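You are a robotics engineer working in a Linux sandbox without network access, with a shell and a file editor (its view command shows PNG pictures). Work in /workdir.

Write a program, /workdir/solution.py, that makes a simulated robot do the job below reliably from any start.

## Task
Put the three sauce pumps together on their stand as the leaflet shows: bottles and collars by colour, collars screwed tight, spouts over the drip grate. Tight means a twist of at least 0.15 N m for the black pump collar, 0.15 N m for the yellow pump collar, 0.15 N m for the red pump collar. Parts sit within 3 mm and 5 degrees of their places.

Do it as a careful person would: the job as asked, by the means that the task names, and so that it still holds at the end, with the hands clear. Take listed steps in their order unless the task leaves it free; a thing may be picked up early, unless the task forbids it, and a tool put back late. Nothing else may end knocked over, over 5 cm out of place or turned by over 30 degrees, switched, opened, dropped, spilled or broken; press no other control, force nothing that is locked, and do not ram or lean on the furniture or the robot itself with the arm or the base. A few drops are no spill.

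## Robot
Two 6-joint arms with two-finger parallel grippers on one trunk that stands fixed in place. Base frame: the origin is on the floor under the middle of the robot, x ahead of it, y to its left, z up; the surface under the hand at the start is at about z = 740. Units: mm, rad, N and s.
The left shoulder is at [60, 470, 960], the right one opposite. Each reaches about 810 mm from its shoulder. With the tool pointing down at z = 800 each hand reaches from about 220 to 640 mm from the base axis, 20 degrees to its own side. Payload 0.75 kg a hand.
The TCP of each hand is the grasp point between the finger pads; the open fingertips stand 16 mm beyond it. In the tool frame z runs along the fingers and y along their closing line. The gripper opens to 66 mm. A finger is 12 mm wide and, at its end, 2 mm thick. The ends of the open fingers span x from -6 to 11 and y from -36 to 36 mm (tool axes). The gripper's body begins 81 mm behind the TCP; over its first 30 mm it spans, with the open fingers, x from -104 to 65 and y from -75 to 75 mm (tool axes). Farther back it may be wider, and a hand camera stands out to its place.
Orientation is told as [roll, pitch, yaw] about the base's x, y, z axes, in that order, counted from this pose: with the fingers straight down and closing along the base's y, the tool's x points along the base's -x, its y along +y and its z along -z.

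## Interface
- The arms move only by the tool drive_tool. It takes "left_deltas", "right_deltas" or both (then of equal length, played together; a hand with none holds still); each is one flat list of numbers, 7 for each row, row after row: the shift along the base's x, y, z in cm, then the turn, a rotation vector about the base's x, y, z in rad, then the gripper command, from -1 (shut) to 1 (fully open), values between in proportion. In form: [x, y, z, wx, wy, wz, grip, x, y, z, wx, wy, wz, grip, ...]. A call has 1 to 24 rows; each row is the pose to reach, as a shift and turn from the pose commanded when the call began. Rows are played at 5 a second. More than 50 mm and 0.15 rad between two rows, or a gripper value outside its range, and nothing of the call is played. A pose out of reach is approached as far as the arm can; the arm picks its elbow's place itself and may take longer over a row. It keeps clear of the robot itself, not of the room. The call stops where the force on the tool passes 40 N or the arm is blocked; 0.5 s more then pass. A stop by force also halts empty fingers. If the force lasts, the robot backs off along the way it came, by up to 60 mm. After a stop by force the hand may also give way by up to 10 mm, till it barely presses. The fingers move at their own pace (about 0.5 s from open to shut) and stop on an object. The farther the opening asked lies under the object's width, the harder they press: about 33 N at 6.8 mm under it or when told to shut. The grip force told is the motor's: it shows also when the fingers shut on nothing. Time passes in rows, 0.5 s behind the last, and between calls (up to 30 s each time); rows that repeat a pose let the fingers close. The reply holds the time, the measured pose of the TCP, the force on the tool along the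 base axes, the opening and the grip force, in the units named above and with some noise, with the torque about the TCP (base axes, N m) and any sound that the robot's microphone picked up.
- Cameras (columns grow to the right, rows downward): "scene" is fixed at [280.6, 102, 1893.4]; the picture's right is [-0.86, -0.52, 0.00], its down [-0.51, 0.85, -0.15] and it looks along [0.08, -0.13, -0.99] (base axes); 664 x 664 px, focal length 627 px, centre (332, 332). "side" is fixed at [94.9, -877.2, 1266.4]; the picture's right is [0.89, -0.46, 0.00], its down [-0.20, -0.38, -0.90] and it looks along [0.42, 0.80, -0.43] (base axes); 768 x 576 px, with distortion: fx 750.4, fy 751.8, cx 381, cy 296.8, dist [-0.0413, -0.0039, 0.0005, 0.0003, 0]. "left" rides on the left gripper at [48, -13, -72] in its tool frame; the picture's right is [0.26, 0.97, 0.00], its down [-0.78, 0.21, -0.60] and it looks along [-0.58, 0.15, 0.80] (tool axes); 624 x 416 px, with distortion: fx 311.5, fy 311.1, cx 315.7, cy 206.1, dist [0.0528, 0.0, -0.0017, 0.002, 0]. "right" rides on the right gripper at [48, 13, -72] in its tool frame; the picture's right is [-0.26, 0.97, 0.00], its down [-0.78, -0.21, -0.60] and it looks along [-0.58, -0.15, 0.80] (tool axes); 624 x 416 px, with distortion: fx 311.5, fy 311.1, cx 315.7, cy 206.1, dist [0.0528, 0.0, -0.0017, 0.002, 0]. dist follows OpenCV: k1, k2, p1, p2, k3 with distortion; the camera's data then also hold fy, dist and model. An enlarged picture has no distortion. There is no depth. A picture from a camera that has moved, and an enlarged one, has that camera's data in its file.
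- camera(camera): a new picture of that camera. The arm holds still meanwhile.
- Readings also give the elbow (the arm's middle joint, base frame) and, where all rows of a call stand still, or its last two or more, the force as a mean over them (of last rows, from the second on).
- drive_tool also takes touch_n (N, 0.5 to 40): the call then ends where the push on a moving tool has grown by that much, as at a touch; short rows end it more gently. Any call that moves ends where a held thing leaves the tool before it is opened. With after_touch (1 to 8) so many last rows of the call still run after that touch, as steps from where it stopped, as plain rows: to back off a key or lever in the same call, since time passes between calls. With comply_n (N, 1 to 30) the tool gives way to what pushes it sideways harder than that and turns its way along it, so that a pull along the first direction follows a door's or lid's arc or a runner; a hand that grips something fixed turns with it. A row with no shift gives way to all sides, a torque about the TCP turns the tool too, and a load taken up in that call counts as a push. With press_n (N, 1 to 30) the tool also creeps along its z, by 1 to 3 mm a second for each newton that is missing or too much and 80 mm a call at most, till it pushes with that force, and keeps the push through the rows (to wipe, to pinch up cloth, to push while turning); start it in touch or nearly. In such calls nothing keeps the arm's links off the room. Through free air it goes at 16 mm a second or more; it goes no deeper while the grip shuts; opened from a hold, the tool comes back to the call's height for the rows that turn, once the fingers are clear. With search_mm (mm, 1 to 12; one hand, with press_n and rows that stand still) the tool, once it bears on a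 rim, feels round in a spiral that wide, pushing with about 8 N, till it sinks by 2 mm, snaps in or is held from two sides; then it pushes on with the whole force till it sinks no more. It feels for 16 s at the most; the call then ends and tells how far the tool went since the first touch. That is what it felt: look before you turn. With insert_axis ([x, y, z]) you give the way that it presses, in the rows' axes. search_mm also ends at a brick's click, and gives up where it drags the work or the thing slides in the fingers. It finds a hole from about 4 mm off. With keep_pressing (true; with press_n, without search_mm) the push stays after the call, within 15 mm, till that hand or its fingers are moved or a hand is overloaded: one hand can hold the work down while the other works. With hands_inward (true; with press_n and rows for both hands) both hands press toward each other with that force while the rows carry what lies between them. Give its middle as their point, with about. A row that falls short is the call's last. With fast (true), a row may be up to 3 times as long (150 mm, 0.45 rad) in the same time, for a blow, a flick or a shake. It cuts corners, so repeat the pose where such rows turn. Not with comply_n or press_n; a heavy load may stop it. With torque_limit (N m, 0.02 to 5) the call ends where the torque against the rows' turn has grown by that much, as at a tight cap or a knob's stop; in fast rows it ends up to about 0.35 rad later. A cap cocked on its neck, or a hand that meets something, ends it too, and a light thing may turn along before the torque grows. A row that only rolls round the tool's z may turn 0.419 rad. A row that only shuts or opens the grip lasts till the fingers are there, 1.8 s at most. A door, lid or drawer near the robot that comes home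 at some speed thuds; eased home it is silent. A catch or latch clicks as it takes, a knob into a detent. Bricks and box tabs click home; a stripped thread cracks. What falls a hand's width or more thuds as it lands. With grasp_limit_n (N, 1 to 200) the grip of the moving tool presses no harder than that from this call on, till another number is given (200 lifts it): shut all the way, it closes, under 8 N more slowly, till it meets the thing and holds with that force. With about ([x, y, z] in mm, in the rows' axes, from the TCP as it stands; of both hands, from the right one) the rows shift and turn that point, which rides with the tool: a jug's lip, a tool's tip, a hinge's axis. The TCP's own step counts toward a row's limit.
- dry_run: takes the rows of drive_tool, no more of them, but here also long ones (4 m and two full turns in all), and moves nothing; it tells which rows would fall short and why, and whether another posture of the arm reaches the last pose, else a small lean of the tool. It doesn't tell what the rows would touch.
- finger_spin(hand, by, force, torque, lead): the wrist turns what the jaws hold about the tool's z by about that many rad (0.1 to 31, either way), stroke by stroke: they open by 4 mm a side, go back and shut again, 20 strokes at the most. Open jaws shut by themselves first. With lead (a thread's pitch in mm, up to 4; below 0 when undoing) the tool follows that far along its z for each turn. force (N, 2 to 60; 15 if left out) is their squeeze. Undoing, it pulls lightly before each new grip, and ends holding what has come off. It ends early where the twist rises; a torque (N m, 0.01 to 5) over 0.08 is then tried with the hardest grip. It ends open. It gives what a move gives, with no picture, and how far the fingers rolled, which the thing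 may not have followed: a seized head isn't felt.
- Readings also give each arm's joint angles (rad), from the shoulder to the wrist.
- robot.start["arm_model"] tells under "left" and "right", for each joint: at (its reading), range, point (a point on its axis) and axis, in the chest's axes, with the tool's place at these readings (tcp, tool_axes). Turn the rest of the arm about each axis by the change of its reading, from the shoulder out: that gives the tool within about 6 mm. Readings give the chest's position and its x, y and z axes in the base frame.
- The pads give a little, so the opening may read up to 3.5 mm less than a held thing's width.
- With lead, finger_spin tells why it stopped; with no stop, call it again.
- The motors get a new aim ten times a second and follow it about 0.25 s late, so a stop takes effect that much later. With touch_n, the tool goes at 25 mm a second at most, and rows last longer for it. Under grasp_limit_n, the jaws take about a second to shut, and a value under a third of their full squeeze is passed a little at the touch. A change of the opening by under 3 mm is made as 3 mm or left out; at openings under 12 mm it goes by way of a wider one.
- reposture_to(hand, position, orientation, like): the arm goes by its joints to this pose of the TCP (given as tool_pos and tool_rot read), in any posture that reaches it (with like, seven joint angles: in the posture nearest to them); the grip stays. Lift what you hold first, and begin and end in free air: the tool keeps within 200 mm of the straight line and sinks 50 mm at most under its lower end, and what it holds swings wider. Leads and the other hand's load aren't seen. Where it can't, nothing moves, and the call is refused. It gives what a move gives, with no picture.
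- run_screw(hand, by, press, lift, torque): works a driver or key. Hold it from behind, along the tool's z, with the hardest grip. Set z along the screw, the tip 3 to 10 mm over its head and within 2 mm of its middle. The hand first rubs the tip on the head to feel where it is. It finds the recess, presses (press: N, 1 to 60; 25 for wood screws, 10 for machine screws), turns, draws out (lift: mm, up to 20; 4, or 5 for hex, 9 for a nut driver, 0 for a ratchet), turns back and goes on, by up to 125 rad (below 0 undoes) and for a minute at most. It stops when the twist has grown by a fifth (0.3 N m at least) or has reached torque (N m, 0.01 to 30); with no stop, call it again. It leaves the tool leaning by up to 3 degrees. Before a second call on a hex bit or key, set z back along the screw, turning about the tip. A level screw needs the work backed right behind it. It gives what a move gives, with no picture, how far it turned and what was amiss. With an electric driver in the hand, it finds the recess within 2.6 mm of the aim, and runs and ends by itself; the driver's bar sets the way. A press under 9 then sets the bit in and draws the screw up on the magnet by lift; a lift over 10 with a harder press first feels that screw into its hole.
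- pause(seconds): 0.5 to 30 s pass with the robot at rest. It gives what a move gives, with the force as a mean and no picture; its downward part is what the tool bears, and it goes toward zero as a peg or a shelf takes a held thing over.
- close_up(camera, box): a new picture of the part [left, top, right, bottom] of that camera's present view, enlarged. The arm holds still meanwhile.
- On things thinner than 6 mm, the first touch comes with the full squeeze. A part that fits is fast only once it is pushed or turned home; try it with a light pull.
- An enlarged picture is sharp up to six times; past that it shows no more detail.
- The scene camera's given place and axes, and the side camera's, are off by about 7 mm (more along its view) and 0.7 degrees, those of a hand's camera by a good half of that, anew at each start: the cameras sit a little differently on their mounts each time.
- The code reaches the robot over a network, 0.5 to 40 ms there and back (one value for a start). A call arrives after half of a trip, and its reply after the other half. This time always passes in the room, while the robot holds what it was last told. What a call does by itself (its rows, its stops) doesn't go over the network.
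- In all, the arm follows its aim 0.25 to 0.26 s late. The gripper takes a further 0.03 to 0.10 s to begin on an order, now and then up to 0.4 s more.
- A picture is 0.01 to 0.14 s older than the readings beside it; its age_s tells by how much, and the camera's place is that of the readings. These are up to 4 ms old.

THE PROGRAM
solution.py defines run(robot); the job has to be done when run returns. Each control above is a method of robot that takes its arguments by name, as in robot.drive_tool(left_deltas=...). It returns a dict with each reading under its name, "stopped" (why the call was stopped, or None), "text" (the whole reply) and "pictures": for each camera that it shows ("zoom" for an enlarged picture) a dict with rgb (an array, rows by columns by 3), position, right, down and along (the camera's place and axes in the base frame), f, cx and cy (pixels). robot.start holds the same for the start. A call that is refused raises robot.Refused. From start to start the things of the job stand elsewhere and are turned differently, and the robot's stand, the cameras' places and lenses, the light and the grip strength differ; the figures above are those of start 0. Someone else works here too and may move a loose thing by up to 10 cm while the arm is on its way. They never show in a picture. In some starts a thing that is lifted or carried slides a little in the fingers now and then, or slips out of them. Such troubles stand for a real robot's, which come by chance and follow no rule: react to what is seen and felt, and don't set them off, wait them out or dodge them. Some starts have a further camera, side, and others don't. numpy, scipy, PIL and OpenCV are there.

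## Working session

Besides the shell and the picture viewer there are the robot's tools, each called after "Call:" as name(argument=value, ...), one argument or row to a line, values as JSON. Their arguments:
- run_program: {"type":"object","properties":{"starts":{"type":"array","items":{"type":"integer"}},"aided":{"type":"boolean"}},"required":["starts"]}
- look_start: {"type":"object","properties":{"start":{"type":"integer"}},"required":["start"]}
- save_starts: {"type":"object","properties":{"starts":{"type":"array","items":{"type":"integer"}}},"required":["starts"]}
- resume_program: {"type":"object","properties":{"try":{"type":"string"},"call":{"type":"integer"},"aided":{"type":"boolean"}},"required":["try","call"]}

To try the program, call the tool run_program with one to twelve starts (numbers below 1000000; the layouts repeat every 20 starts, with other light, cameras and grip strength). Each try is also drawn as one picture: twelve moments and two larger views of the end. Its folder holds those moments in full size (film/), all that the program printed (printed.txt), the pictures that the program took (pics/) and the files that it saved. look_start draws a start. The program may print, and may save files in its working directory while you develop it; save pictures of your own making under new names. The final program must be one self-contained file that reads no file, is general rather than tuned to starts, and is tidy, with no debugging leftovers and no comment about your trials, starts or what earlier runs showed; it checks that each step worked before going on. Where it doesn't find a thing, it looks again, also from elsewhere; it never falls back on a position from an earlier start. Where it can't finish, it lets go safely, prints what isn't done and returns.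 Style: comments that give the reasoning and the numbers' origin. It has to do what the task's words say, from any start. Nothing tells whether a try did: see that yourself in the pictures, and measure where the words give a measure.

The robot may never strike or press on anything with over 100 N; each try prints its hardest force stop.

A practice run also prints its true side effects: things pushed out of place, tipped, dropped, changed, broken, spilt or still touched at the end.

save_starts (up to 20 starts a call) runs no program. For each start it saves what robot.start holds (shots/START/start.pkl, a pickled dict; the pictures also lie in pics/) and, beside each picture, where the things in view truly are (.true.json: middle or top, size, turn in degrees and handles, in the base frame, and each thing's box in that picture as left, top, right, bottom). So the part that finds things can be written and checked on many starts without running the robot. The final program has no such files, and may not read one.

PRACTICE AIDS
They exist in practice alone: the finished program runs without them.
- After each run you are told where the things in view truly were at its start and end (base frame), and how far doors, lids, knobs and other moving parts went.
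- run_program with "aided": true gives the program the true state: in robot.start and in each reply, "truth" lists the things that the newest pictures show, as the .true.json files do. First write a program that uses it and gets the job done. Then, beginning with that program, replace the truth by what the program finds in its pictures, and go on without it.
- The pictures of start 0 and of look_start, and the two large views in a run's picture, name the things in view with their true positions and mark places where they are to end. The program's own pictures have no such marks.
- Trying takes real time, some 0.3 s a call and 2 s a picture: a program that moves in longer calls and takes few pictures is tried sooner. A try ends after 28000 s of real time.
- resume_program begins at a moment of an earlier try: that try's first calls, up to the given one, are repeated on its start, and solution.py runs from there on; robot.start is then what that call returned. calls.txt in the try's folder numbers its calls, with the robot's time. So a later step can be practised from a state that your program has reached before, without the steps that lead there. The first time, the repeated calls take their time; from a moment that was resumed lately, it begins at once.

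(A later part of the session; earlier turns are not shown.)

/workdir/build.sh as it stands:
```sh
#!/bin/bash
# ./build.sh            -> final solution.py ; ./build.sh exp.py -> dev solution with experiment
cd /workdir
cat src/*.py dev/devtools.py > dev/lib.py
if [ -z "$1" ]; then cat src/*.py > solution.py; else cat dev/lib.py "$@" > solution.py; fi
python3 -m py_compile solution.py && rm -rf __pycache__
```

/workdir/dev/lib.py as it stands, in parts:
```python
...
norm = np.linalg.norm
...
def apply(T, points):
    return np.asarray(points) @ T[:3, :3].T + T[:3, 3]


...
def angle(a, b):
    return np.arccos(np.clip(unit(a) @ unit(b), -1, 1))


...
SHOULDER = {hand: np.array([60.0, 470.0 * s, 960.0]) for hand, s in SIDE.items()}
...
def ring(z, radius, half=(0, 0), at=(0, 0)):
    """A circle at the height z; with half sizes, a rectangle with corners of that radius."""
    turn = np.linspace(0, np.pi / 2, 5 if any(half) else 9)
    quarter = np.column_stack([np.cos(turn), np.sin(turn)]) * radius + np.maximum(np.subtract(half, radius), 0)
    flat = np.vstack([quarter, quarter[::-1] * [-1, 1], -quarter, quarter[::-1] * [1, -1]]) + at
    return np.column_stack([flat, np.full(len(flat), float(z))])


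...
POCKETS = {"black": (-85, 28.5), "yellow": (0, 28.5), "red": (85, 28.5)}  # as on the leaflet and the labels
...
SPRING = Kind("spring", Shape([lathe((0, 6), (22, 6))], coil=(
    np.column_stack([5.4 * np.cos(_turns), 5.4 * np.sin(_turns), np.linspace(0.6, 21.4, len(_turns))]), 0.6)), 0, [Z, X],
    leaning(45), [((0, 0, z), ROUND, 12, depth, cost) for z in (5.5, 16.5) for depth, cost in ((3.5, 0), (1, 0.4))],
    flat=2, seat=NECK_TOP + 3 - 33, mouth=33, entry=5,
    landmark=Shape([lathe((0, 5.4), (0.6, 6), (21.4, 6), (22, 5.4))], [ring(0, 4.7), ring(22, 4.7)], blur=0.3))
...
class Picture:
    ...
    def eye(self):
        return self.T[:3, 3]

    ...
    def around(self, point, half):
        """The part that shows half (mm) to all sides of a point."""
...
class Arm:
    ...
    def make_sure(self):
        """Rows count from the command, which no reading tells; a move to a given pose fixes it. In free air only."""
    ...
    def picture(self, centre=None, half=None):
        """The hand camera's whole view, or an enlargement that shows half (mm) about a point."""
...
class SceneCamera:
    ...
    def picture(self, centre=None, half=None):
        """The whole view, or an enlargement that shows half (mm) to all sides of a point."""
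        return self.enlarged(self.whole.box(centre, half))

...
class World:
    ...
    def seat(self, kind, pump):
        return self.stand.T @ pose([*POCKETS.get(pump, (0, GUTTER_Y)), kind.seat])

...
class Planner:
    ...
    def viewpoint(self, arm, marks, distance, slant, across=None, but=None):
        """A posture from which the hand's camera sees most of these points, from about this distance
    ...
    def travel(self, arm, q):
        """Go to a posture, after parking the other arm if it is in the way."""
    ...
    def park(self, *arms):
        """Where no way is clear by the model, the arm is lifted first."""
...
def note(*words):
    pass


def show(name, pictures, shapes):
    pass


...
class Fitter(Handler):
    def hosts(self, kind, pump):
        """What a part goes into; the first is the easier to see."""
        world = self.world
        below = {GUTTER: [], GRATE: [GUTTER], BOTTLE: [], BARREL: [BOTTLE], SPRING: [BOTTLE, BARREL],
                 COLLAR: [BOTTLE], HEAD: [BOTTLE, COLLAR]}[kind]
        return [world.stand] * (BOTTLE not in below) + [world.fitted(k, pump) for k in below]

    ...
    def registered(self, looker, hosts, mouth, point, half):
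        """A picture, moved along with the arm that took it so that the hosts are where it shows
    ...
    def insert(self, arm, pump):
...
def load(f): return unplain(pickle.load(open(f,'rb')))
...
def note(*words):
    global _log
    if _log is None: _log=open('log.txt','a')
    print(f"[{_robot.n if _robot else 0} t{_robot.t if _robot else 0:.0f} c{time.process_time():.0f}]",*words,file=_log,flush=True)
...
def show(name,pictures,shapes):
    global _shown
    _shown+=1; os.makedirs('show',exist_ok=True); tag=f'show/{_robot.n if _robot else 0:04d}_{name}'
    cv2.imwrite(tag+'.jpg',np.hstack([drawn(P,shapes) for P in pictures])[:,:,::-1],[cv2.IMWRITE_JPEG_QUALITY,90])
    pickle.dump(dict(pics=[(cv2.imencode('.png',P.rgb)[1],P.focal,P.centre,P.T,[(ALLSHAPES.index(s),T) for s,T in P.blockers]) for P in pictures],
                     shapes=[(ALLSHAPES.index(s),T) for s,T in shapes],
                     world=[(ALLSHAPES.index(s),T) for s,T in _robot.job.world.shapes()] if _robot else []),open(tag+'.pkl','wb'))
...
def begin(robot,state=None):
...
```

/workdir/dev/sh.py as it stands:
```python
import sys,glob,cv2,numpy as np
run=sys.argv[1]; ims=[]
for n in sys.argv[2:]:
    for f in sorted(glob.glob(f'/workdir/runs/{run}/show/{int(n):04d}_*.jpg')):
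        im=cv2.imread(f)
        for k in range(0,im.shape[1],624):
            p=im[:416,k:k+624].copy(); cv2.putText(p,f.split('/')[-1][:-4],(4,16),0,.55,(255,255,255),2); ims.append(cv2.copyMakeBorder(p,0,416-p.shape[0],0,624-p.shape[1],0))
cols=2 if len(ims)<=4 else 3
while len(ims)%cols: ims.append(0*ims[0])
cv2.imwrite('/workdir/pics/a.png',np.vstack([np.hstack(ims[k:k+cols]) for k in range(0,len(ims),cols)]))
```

Call:
resume_program(
  try="042_start5",
  call=894,
  aided=true,
)

```text
start 5: the program ran to its end; ended at 1364 s after 136 calls; force stops 0; side effects: none; picture: runs/043_start5/film.png
truly, at the start (base frame, mm): sauce stand middle [497.0, -22.0, 757.0], turned -91.0 degrees; black sauce bottle middle [651.0, 333.0, 795.0], turned -136.0 degrees; pump barrel middle [605.0, -419.0, 758.0], turned 22.0 degrees; pump spring middle [336.0, -131.0, 751.0], turned 105.0 degrees; pump head middle [494.0, -397.0, 775.0], turned -168.0 degrees; yellow sauce bottle middle [609.0, 223.0, 799.0], turned 4.0 degrees; pump barrel middle [644.0, -335.0, 749.0], turned -2.0 degrees; pump spring middle [502.0, -185.0, 759.0], turned 91.0 degrees; pump head middle [397.0, -405.0, 757.0], turned -82.0 degrees; red sauce bottle middle [558.0, 398.0, 799.0], turned -89.0 degrees; pump barrel middle [641.0, -255.0, 753.0], turned 103.0 degrees; pump spring middle [444.0, -262.0, 759.0], turned -35.0 degrees; pump head middle [362.0, -183.0, 753.0], turned -116.0 degrees; drip gutter middle [404.0, 311.0, 756.0], turned -89.0 degrees; drip grate middle [337.0, 311.0, 758.0], turned -89.0 degrees; black pump collar middle [478.0, 248.0, 760.0], turned -176.0 degrees
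truly, at the end (base frame, mm): sauce stand middle [375.0, 20.0, 757.0], turned -94.0 degrees; black sauce bottle middle [409.0, 103.0, 797.0], turned -94.0 degrees; pump head middle [494.0, -401.0, 775.0], turned -166.0 degrees; yellow sauce bottle middle [405.0, 18.0, 797.0], turned -4.0 degrees; pump head middle [400.0, -12.0, 868.0], turned -10.0 degrees; red sauce bottle middle [399.0, -66.0, 797.0], turned 175.0 degrees; pump head middle [379.0, 104.0, 868.0], turned -92.0 degrees; drip gutter middle [333.0, 22.0, 754.0], turned -94.0 degrees; drip grate middle [333.0, 21.0, 767.0], turned -94.0 degrees; black pump collar middle [409.0, 103.0, 849.0], turned 155.0 degrees; yellow pump collar middle [405.0, 18.0, 849.0], turned -127.0 degrees; red pump collar middle [399.0, -66.0, 849.0], turned 164.0 degrees; pump board middle [463.0, -315.0, 759.0], turned -89.0 degrees; green sauce pot middle [510.0, -800.0, 764.0], turned -90.0 degrees; bottle board middle [462.0, 306.0, 744.0], turned -90.0 degrees; green sauce lid middle [400.0, -805.0, 752.0], turned -90.0 degrees
```

```bash
cd /workdir && grep -v -e register -e locate runs/043_start5/log.txt | cut -c1-250 | tail -52
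```

```text
[943 t1231 c2] check head push tipz 6.6 [ -5.82   2.46 -15.81] [9.4, -5.7, 22.3] [] TRUE [([-84.1, -0.9, 130.0], 1.0, 1)]
[945 t1232 c2] check head push tipz 6.9 [ -5.7    2.45 -20.15] [9.4, -7.0, 26.0] [] TRUE [([-84.1, -0.9, 130.0], 1.0, 1)]
[947 t1233 c2] check head lifted tipz 35.5 [-0.53 -0.67  4.03] [0.4, 0.4, -7.8] [] TRUE [([-85.1, -1.9, 129.0], 1.0, 2)]
[949 t1239 c2] check head waited tipz 38.5 [-0.31 -0.35  2.14] [0.4, 0.4, -7.8] [] TRUE [([-85.1, -1.9, 129.0], 1.0, 2)]
[949 t1239 c6] plans [('right', 1.88), None]
[951 t1247 c7] examine head 0 [0.3  0.41 0.32 0.07 0.13 0.24] [ -0.3  -10.19 -19.17  -2.37  15.02  -1.22]
[951 t1247 c7]   base [ 2.6   5.26 -0.22]
[951 t1247 c7] take head right cost 2.87 tool [ 434.86 -399.72  769.92] [ 0.02 -0.33 -0.94] grasp [-12.66   0.    21.8 ] 32.0
[953 t1252 c7] examine head 0 [0.44] [-0.46  0.1   1.35  0.58 -1.59  0.21]
[953 t1252 c8]   both [-0.22 -0.14  0.27 -0.1  -1.31  0.16]
[953 t1252 c8]   base [ 2.92  5.3  -0.43]
[959 t1258 c8]   miss [-1.07 -0.4  -0.49 -0.    0.01  0.  ]
[960 t1258 c8]   width 10.6 of 12.0
[966 t1275 c9] observer 2.5817796265293587
[966 t1275 c10] observer 3.5828929251288715
[966 t1275 c10] CHECKPOINT above 966
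[970 t1285 c11] sight head to seat [  4.28  -2.86 -33.7    0.45  -0.62   2.08] TRUE [([26.0, 29.9, 165.0], 98.0, 1), ([-85.1, -1.9, 129.0], 1.0, 2)]
[973 t1289 c11] sight head to seat [  5.71  -1.71 -33.32   0.45  -0.49   1.75] TRUE [([26.0, 29.9, 164.0], 98.0, 1), ([-85.1, -1.9, 129.0], 1.0, 2)]
[983 t1296 c11]   down 12.990753729403991 [(-5.7, 1.7, 12.3, -1), (-0.6, -0.2, 4.1, 0), (-0.0, 0.9, 4.8, -1), (0.4, 0.9, 4.9, -1), (0.2, -0.0, 1.9, 0), (0.7, 0.3, 1.2, -2), (-0.2, 0.8, 0.7, -2), (-0.6, 1.1, -2.0, -1), (-0.4, 1.0, -2.0, 0), (-0.3, 1.0
[986 t1300 c12] sight head to seat [  3.38   0.29 -19.6   -0.48   0.22  -0.97] TRUE [([27.8, 33.0, 150.0], 100.0, 1), ([-85.1, -1.9, 128.0], 1.0, 3)]
[986 t1300 c12]   depth 1.404262348450402 wanted 15.0
[990 t1305 c12] sight head to seat [  1.38   0.31 -41.21  -0.54  -0.52  -0.04] TRUE [([28.6, 35.1, 172.0], 100.0, 1), ([-85.1, -1.9, 128.0], 1.0, 3)]
[996 t1311 c13] sight head to seat [ -0.03   0.44 -31.32   0.32   0.32  -0.49] TRUE [([26.6, 35.9, 163.0], 100.0, 0), ([-85.1, -1.9, 128.0], 1.0, 3)]
[1007 t1320 c13]   down 0.49741716701851146 [(0.0, -0.4, 10.3, -1), (1.4, -0.8, 8.0, -1), (-0.0, -0.3, 5.9, -1), (-0.8, -0.2, 4.5, -1), (-0.8, -0.3, 3.3, -1), (-1.1, -0.6, 0.7, -1), (-0.1, 0.5, -1.9, -1), (0.1, 1.4, -2.2, 0), (0.4, 0.3, -3.5, 0), (-0
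[1010 t1323 c13] sight head to seat [ 0.51 -0.44 -9.87 -0.11 -0.12  0.47] TRUE [([26.6, 35.9, 141.0], 99.0, 1), ([-84.1, -1.9, 128.0], 1.0, 3)]
[1010 t1323 c13]   depth 11.125869178219773 wanted 12.0
[1010 t1323 c13] CHECKPOINT in 1010
[1015 t1329 c14] check head 0.7204609431806183 [-1.33  0.28 -1.52  3.25  0.71 -0.84] TRUE [([29.7, 34.2, 128.0], 99.0, 4), ([-84.1, -1.9, 128.0], 2.0, 3)]
[1015 t1329 c14] CHECKPOINT head-yellow 1015
[1020 t1348 c16] check head 0.3791845271437783 [ 1.62  0.76 -0.68  1.16 -4.12 90.28] TRUE [([29.3, 26.1, 128.0], 83.0, 3), ([-84.1, -1.9, 128.0], 2.0, 3)]
[1022 t1354 c16]   turned -1.583668691130772 0.0 -1.5682621695534018
[1025 t1356 c16] check head 0.367959297173017 [ 0.68 -2.57 -1.59 -0.64 -2.75  0.88] TRUE [([30.2, 27.2, 128.0], 84.0, 3), ([-84.1, -1.9, 128.0], 2.0, 3)]
[1025 t1356 c16] CHECKPOINT aimed-yellow 1025
[1025 t1356 c17] plans [None]
[1028 t1362 c18] examine head 0 [0.41 0.25 0.15 0.44 0.16] [ 0.07 -7.86 -8.9  -5.16 20.17 -2.26]
[1028 t1362 c18]   base [ 0.12 -2.42 -0.04]
[1030 t1364 c19] examine head 0 [0.47] [-0.58 -0.2   0.21 -0.22  0.02  0.13]
[1030 t1364 c19]   base [ 0.82 -2.44 -0.56]
[1030 t1364 c24] Traceback (most recent call last):
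  File "solution.py", line 2289, in run
    try: _run(robot)
         ~~~~^^^^^^^
  File "solution.py", line 2285, in _run
    job.fit_part(HEAD,pump); checkpoint(job,f'head-{pump}')
    ~~~~~~~~~~~~^^^^^^^^^^^
  File "solution.py", line 2043, in fit_part
    self.regrasp(part, targets, lift)
    ~~~~~~~~~~~~^^^^^^^^^^^^^^^^^^^^^
  File "solution.py", line 1768, in regrasp
    raise Trouble(f"no hand can take the {part.name} as it lies")
<run_path>.Trouble: no hand can take the head as it lies
```

```bash
cd /workdir && grep -v -e register -e locate runs/043_start5/log.txt | cut -c1-200 | head -12; grep -A8 '^#1017' runs/043_start5/trace.txt | cut -c1-260; python3 dev/sh.py 043_start5 1020 1025 1028 1030
```

```text
[899 t1191 c2] check head 0.772545674735898 [ -0.33   0.6    2.24   1.    -0.63 119.21] TRUE [([-59.2, 44.0, 129.0], 121.0, 1)]
[908 t1201 c2]   turned -2.0914319971758553 25.3 -2.0780605134287913
[911 t1203 c2] check head 0.7082957268086931 [ 0.78  0.97  2.78  0.09 -3.42  3.48] TRUE [([-84.1, -1.9, 128.0], 3.0, 3)]
[921 t1214 c2]   turned -0.06110452238138464 25.3 -0.05381789112390922
[924 t1217 c2] check head 0.6581963163803339 [ 0.41  0.03  4.23  0.76 -4.05 -0.05] TRUE [([-85.1, -1.9, 129.0], 0.0, 3)]
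[924 t1217 c2] CHECKPOINT aimed-black 924
[939 t1228 c2] check head touch tipz 7.1 [-4.18  1.58 -8.24] [5.6, -4.8, 13.3] [] TRUE [([-85.1, -1.9, 129.0], 1.0, 1)]
[941 t1230 c2] check head push tipz 7.0 [ -4.55   2.3  -12.17] [6.6, -5.1, 17.3] [] TRUE [([-84.1, -1.9, 129.0], 1.0, 0)]
[943 t1231 c2] check head push tipz 6.6 [ -5.82   2.46 -15.81] [9.4, -5.7, 22.3] [] TRUE [([-84.1, -0.9, 130.0], 1.0, 1)]
[945 t1232 c2] check head push tipz 6.9 [ -5.7    2.45 -20.15] [9.4, -7.0, 26.0] [] TRUE [([-84.1, -0.9, 130.0], 1.0, 1)]
[947 t1233 c2] check head lifted tipz 35.5 [-0.53 -0.67  4.03] [0.4, 0.4, -7.8] [] TRUE [([-85.1, -1.9, 129.0], 1.0, 2)]
[949 t1239 c2] check head waited tipz 38.5 [-0.31 -0.35  2.14] [0.4, 0.4, -7.8] [] TRUE [([-85.1, -1.9, 129.0], 1.0, 2)]
#1017 t1340.3 drive_tool {'right_deltas': 18} r:[111.4, -687.3, 1089.8] F[4.1, -9.9, 4.2] w20.5  []
#1018 t1345.9 drive_tool {'left_deltas': 24} l:[412.1, 35.7, 978.6] F[-19.0, 18.5, -5.5] w50.2  []
#1019 t1348.5 drive_tool {'left_deltas': 10} l:[407.3, 17.2, 917.1] F[-16.8, 23.1, -3.5] w50.2  []
#1020 t1348.5 close_up {'camera': 'left'}   
#1021 t1352.2 drive_tool {'left_deltas': 1, 'grasp_limit_n': 6} l:[407.7, 16.7, 916.9] F[-7.5, 10.2, -1.7] w0.0  []
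#1022 t1353.5 drive_tool {'left_deltas': 4} l:[407.7, 16.2, 913.1] F[6.7, -9.5, 6.2] w0.0  []
#1023 t1354.6 drive_tool {'left_deltas': 1, 'grasp_limit_n': 200} l:[407.1, 16.0, 910.1] F[9.0, -13.2, 4.8] w49.9  []
#1024 t1355.9 drive_tool {'left_deltas': 4} l:[408.1, 14.5, 928.2] F[-13.3, 19.4, -4.1] w49.9  []
#1025 t1355.9 close_up {'camera': 'left'}   
```

View /workdir/pics/a.png

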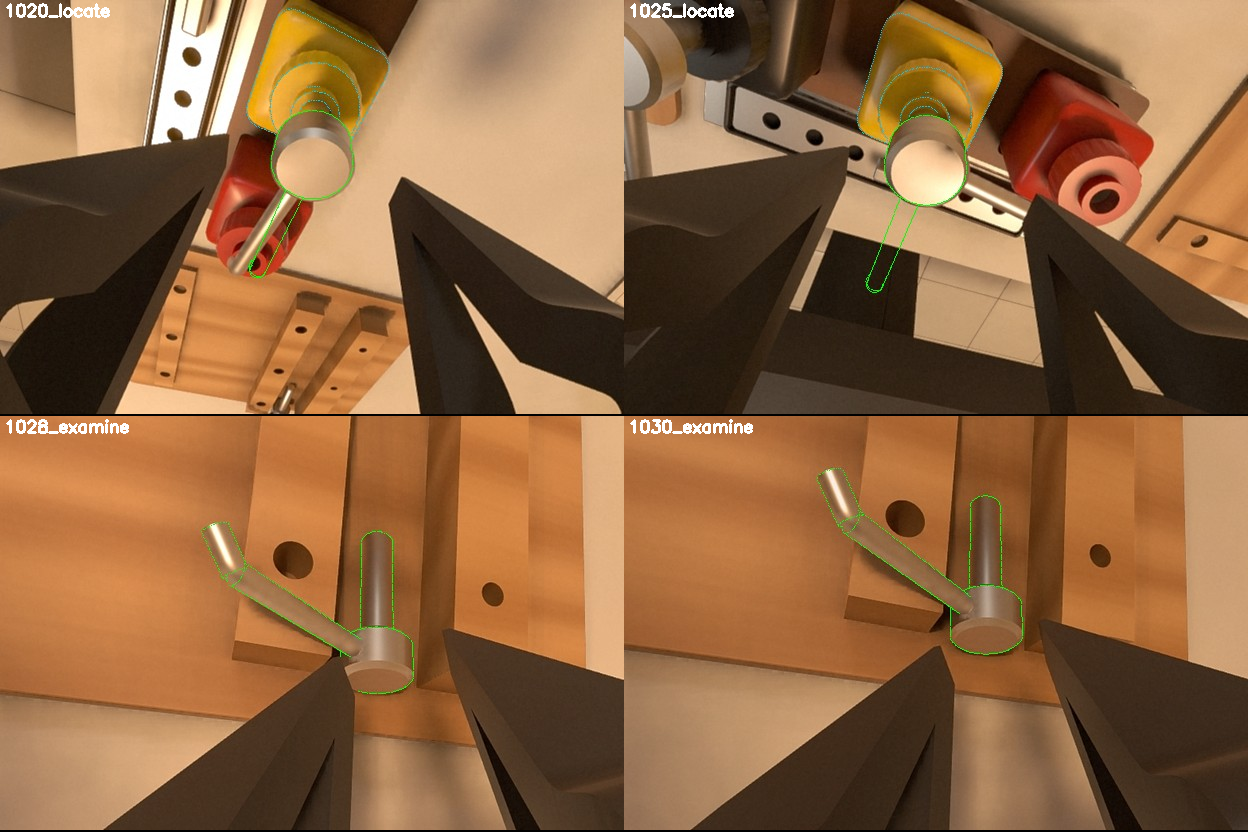

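```bash
cd /workdir
grep -E '^#(89[5-9]|90[0-9]|910) ' runs/043_start5/trace.txt | cut -c1-150; python3 - <<'E'
import sys; sys.path.insert(0,'dev')
from lib import *
for f in ('0924_aimed-black','1015_head-yellow','1025_aimed-yellow'):
    d=pickle.load(open(f'runs/043_start5/state/{f}.pkl','rb')); a=d['arms']['left']
    print(f,a['motors'],a['lag']*1000,a['sure'],a['base']-SHOULDER['left'],a['offsets']*1000)
E
```

```text
#895 t1180.9 drive_tool {'right_deltas': 24} r:[480.2, -608.2, 1036.6] F[15.6, 0.0, 0.7] w20.8  []
#896 t1184.1 drive_tool {'right_deltas': 13} r:[122.0, -694.7, 1065.0] F[4.2, -9.6, 4.0] w20.8  []
#897 t1189.6 drive_tool {'left_deltas': 24} l:[415.3, 100.0, 957.1] F[-9.2, 10.5, -2.2] w50.2  []
#898 t1190.6 drive_tool {'left_deltas': 2} l:[414.8, 101.0, 919.4] F[-9.5, 12.2, -0.7] w50.2  []
#899 t1190.6 close_up {'camera': 'left'}   
#900 t1191.7 drive_tool {'left_deltas': 2} l:[414.2, 101.6, 915.8] F[13.7, -13.8, 0.0] w50.2  []
#901 t1192.4 drive_tool {'left_deltas': 1} l:[413.1, 102.6, 911.1] F[14.6, -15.7, 0.7] w50.2  []
#902 t1193.1 drive_tool {'left_deltas': 1} l:[412.9, 102.7, 909.5] F[12.0, -12.9, -0.5] w50.2  []
#903 t1194.0 drive_tool {'left_deltas': 1} l:[412.6, 101.9, 905.4] F[12.3, -13.2, -0.1] w50.2  []
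#904 t1195.2 drive_tool {'left_deltas': 3} l:[412.6, 103.3, 902.2] F[1.9, -2.8, 5.5] w50.2  []
#905 t1195.9 drive_tool {'left_deltas': 1} l:[412.7, 103.3, 898.2] F[-0.1, 0.0, 4.2] w50.2  []
#906 t1196.6 drive_tool {'left_deltas': 1} l:[412.7, 102.4, 897.6] F[1.8, -1.7, 4.6] w50.2  []
#907 t1199.1 drive_tool {'left_deltas': 1, 'grasp_limit_n': 6} l:[411.9, 103.4, 895.2] F[-6.9, 7.7, 0.5] w25.3  []
#908 t1200.8 drive_tool {'left_deltas': 6} l:[412.2, 103.2, 893.7] F[-1.7, 2.7, 2.3] w25.3  []
#909 t1201.7 drive_tool {'left_deltas': 1, 'grasp_limit_n': 200} l:[412.1, 103.1, 893.5] F[3.1, -3.8, 2.5] w50.2  []
#910 t1203.1 drive_tool {'left_deltas': 4} l:[412.2, 102.1, 912.8] F[-0.1, 1.1, -7.2] w50.2  []
0924_aimed-black [-0.81  0.61  1.16  0.02  1.41 -0.71] [ -3.41 -55.91   1.37   2.45  -7.64   0.61] True [-0.56 -0.39  5.96] [  4.92  -6.34  -0.86 -18.72 -20.34 -23.46]
1015_head-yellow [-0.38  1.05  0.92 -1.25  1.69 -1.47] [-1.43 -9.42 -8.88 -3.48  3.93 -6.18] True [4.85 1.77 2.09] [  4.92  -6.34  -0.86 -18.72 -20.34 -23.46]
1025_aimed-yellow [-0.93  1.    0.38  0.03  1.78  2.16] [  1.06 -24.84  19.07  -5.36  -2.83   1.71] True [ 3.75 -0.46  2.46] [  4.92  -6.34  -0.86 -18.72 -20.34 -23.46]
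```

```bash
cd /workdir && cat dev/p1.py | head -60; ls dev shots | tr '\n' ' '
```

```text
from v1 import *
import lib
lib.note=print
n=int(sys.argv[1]); d=data(n)
m,nr=d['plane']; R=frame(Z,-nr); foot=m+Z*(TABLE-m[2]); L=pose(foot+R[:,0]*((m-foot)@nr/(R[:,0]@nr)),R)
class S: whole=d['whole']
f=f'/tmp/w{n}.pkl'; w=World(S,L)
if os.path.exists(f):
    st=pickle.load(open(f,'rb')); w.front=st[0]
    for t,T in zip(w.things,st[1]): t.T=T
else:
    w.survey([d['mosaic']]); pickle.dump((w.front,[t.T for t in w.things]),open(f,'wb'))
arms={}
for h in SIDE:
    a=arms[h]=Arm.__new__(Arm); a.hand=h; a.base=SHOULDER[h]; a.offsets=np.zeros(6); a.motors=parked(h); a.load=None; a.width=66; a.mount=d['cal'][h][1]
job=Job.__new__(Job); job.arms=arms; job.world=w; job.planner=pl=Planner(w,arms); job.scene=S
t0=time.time(); options=[]
for cost,T in job.stand_places()[:60]:
    b=[p for p in w.parts if p.T is not None and clearance([(p.shape,p.T)],job.corridor(T),8,0)<8]; options.append((cost+1.5*len(b),T,b))
cost,T,b=min(options,key=lambda o:o[0]); print('stand',T[:3,3],gap(w.stand.T,T),round(cost,2),[x.name for x in b],round(time.time()-t0,1))
def say(p): return p and f"{p.arm.hand} c{p.cost:.2f} pick tilt {np.degrees(angle((p.thing.T@p.grasp)[:3,2],-Z)):.0f} place tilt {np.degrees(angle((p.target@p.grasp)[:3,2],-Z)):.0f} open {p.opening}/{p.width} at {(p.grasp@np.r_[TIP-4*Z,1])[2]:.0f}"
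t0=time.time(); print(say(pl.plan(w.stand,T[None])),round(time.time()-t0,1))
w.stand.T=T
for x in b: x.T=shifted(x.T,Y*-400) if 0 else x.T
import collections
cnt=collections.Counter()
for nm in ('opening_for','room_at'):
    def wrapf(f,nm):
        def g(*a):
            r=f(*a); cnt[nm,bool(r)]+=1; return r
        return g
    setattr(pl,nm,wrapf(getattr(pl,nm),nm))
for kind,pump in STEPS:
    cnt.clear()
    parts=[p for p in w.parts if p.kind is kind and not p.fitted and p.T is not None and (p.tint not in POCKETS or kind is GUTTER or p.tint==pump)]
    t0=time.time(); targets,lift=job.targets(kind,pump),kind.entry+20
    plans=[pl.plan(p,targets,lift) for p in parts]
    part,plan=min(zip(parts,plans),key=lambda x:x[1].cost if x[1] else np.inf)
    s=''
    if not plan:
        plan=pl.plan_by_table(part,targets,lift); s=f'TABLE {part.middle} {plan and plan.target[:3,3]}'
    print(kind.name,pump,say(plan),s,round(time.time()-t0,1),dict(cnt) if time.time()-t0>.5 else '',part.T[:3,2] if s else '')
    part.T=w.seat(kind,pump); part.fitted=True; part.pump=pump
dev: __pycache__ an1.py an10.py an11.py an12.py an13.py an14.py an15.py an16.py an17.py an18.py an19.py an2.py an20.py an21.py an22.py an23.py an24.py an3.py an30.py an31.py an32.py an33.py an4.py an40.py an5.py an6.py an7.py an8.py an9.py devtools.py dims.py e1.py e10.py e11.py e12.py e13.py e14.py e15.py e16.py e2.py e3.py e4.py e5.py e6.py e7.py e8.py e9.py j1.py j2.py kin.py lib.py m1.py m2.py m3.py m4.py m5.py m6.py m7.py p1.py p2.py p3.py r1.py r2.py resume.txt sh.py v1.py x1.py x2.py x3.py  shots: 0 1 10 11 12 13 14 15 16 17 18 19 2 3 4 5 6 7 8 9 
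```

```bash
cd /workdir && ls runs/034_start5/state runs/024_start5/state | tr '\n' ' '; cat > dev/e17.py <<'E'
def _run(robot):
    job,e=begin(robot,sorted(glob.glob('/workdir/runs/024_start5/state/0524*'))[0]); A=job.arms; robot=job.robot; w=job.world; P=job.planner
    for a in A.values(): a.aim=np.zeros(6),np.eye(3); a.make_sure()
    P.park(*A.values())
    ims=[]
    for pump in POCKETS:
        S=w.seat(SPRING,pump); top=S[:3,3]+Z*33
        p=job.scene.picture(top,20); show('scene',[p],[]); ims.append(cv2.resize(p.around(top,22).rgb,(416,416),interpolation=cv2.INTER_CUBIC))
    for pump in POCKETS:
        S=w.seat(SPRING,pump); top=S[:3,3]+Z*33
        arm=A['left' if pump!='red' else 'right']
        q,c=P.viewpoint(arm,apply(S,ring(34,5)),150,0.1); P.travel(arm,q)
        p=job.registered(arm,job.hosts(SPRING,pump),top,top,45); note(pump,c,angle(p.eye-top,Z),norm(p.eye-top)); show('top',[p],[(SPRING.landmark,S)])
        ims.append(cv2.resize(p.around(top,22).rgb,(416,416),interpolation=cv2.INTER_CUBIC))
    cv2.imwrite('/workdir/pics/a.png',np.vstack([np.hstack(ims[:3]),np.hstack(ims[3:])])[:,:,::-1])
import glob
def run(robot):
    try: _run(robot)
    except Exception as e:
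        import traceback; note(traceback.format_exc())
E
./build.sh dev/e17.py
```

```text
runs/024_start5/state: 0158_above.pkl 0175_in.pkl 0179_bottle-black.pkl 0220_above.pkl 0236_in.pkl 0240_bottle-yellow.pkl 0253_above.pkl 0301_in.pkl 0305_bottle-red.pkl 0319_above.pkl 0340_in.pkl 0344_barrel-black.pkl 0358_above.pkl 0377_in.pkl 0381_barrel-yellow.pkl 0415_above.pkl 0434_in.pkl 0438_barrel-red.pkl 0455_above.pkl 0486_in.pkl 0490_spring-black.pkl 0504_above.pkl 0520_in.pkl 0524_spring-yellow.pkl 0538_above.pkl 0574_trouble.pkl  runs/034_start5/state: 0540_above.pkl 0559_in.pkl 0563_spring-red.pkl 0579_above.pkl 0598_in.pkl 0602_collar-black.pkl 0618_above.pkl 0638_in.pkl 0642_collar-yellow.pkl 0660_above.pkl 0700_in.pkl 0704_collar-red.pkl 
```

Call:
resume_program(
  try="024_start5",
  call=524,
  aided=true,
)

```text
start 5: the program ran to its end; ended at 704 s after 17 calls; force stops 0; side effects: none; picture: runs/044_start5/film.png
truly, at the start (base frame, mm): sauce stand middle [497.0, -22.0, 757.0], turned -91.0 degrees; black sauce bottle middle [651.0, 333.0, 795.0], turned -136.0 degrees; pump barrel middle [605.0, -419.0, 758.0], turned 22.0 degrees; pump spring middle [336.0, -131.0, 751.0], turned 105.0 degrees; pump head middle [494.0, -397.0, 775.0], turned -168.0 degrees; yellow sauce bottle middle [609.0, 223.0, 799.0], turned 4.0 degrees; pump barrel middle [644.0, -335.0, 749.0], turned -2.0 degrees; pump spring middle [502.0, -185.0, 759.0], turned 91.0 degrees; pump head middle [397.0, -405.0, 757.0], turned -82.0 degrees; red sauce bottle middle [558.0, 398.0, 799.0], turned -89.0 degrees; pump barrel middle [641.0, -255.0, 753.0], turned 103.0 degrees; pump spring middle [444.0, -262.0, 759.0], turned -35.0 degrees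; pump head middle [362.0, -183.0, 753.0], turned -116.0 degrees; drip gutter middle [404.0, 311.0, 756.0], turned -89.0 degrees; drip grate middle [337.0, 311.0, 758.0], turned -89.0 degrees; black pump collar middle [478.0, 248.0, 760.0], turned -176.0 degrees
truly, at the end (base frame, mm): sauce stand middle [376.0, 20.0, 757.0], turned -94.0 degrees; black sauce bottle middle [410.0, 103.0, 797.0], turned -94.0 degrees; pump barrel middle [409.0, 103.0, 804.0], turned 86.0 degrees; pump spring middle [406.0, 18.0, 829.0], turned 159.0 degrees; pump head middle [492.0, -397.0, 775.0], turned -168.0 degrees; yellow sauce bottle middle [405.0, 19.0, 797.0], turned -4.0 degrees; pump barrel middle [405.0, 19.0, 804.0], turned 8.0 degrees; pump spring middle [500.0, -185.0, 759.0], turned 91.0 degrees; pump head middle [395.0, -405.0, 757.0], turned -82.0 degrees; red sauce bottle middle [399.0, -66.0, 797.0], turned 177.0 degrees; pump barrel middle [400.0, -66.0, 804.0], turned -149.0 degrees; pump head middle [360.0, -183.0, 753.0], turned -117.0 degrees; drip gutter middle [334.0, 22.0, 754.0], turned -94.0 degrees; drip grate middle [334.0, 21.0, 767.0], turned -94.0 degrees; black pump collar middle [478.0, 248.0, 760.0], turned -176.0 degrees; yellow pump collar middle [489.0, 381.0, 760.0], turned -112.0 degrees
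```

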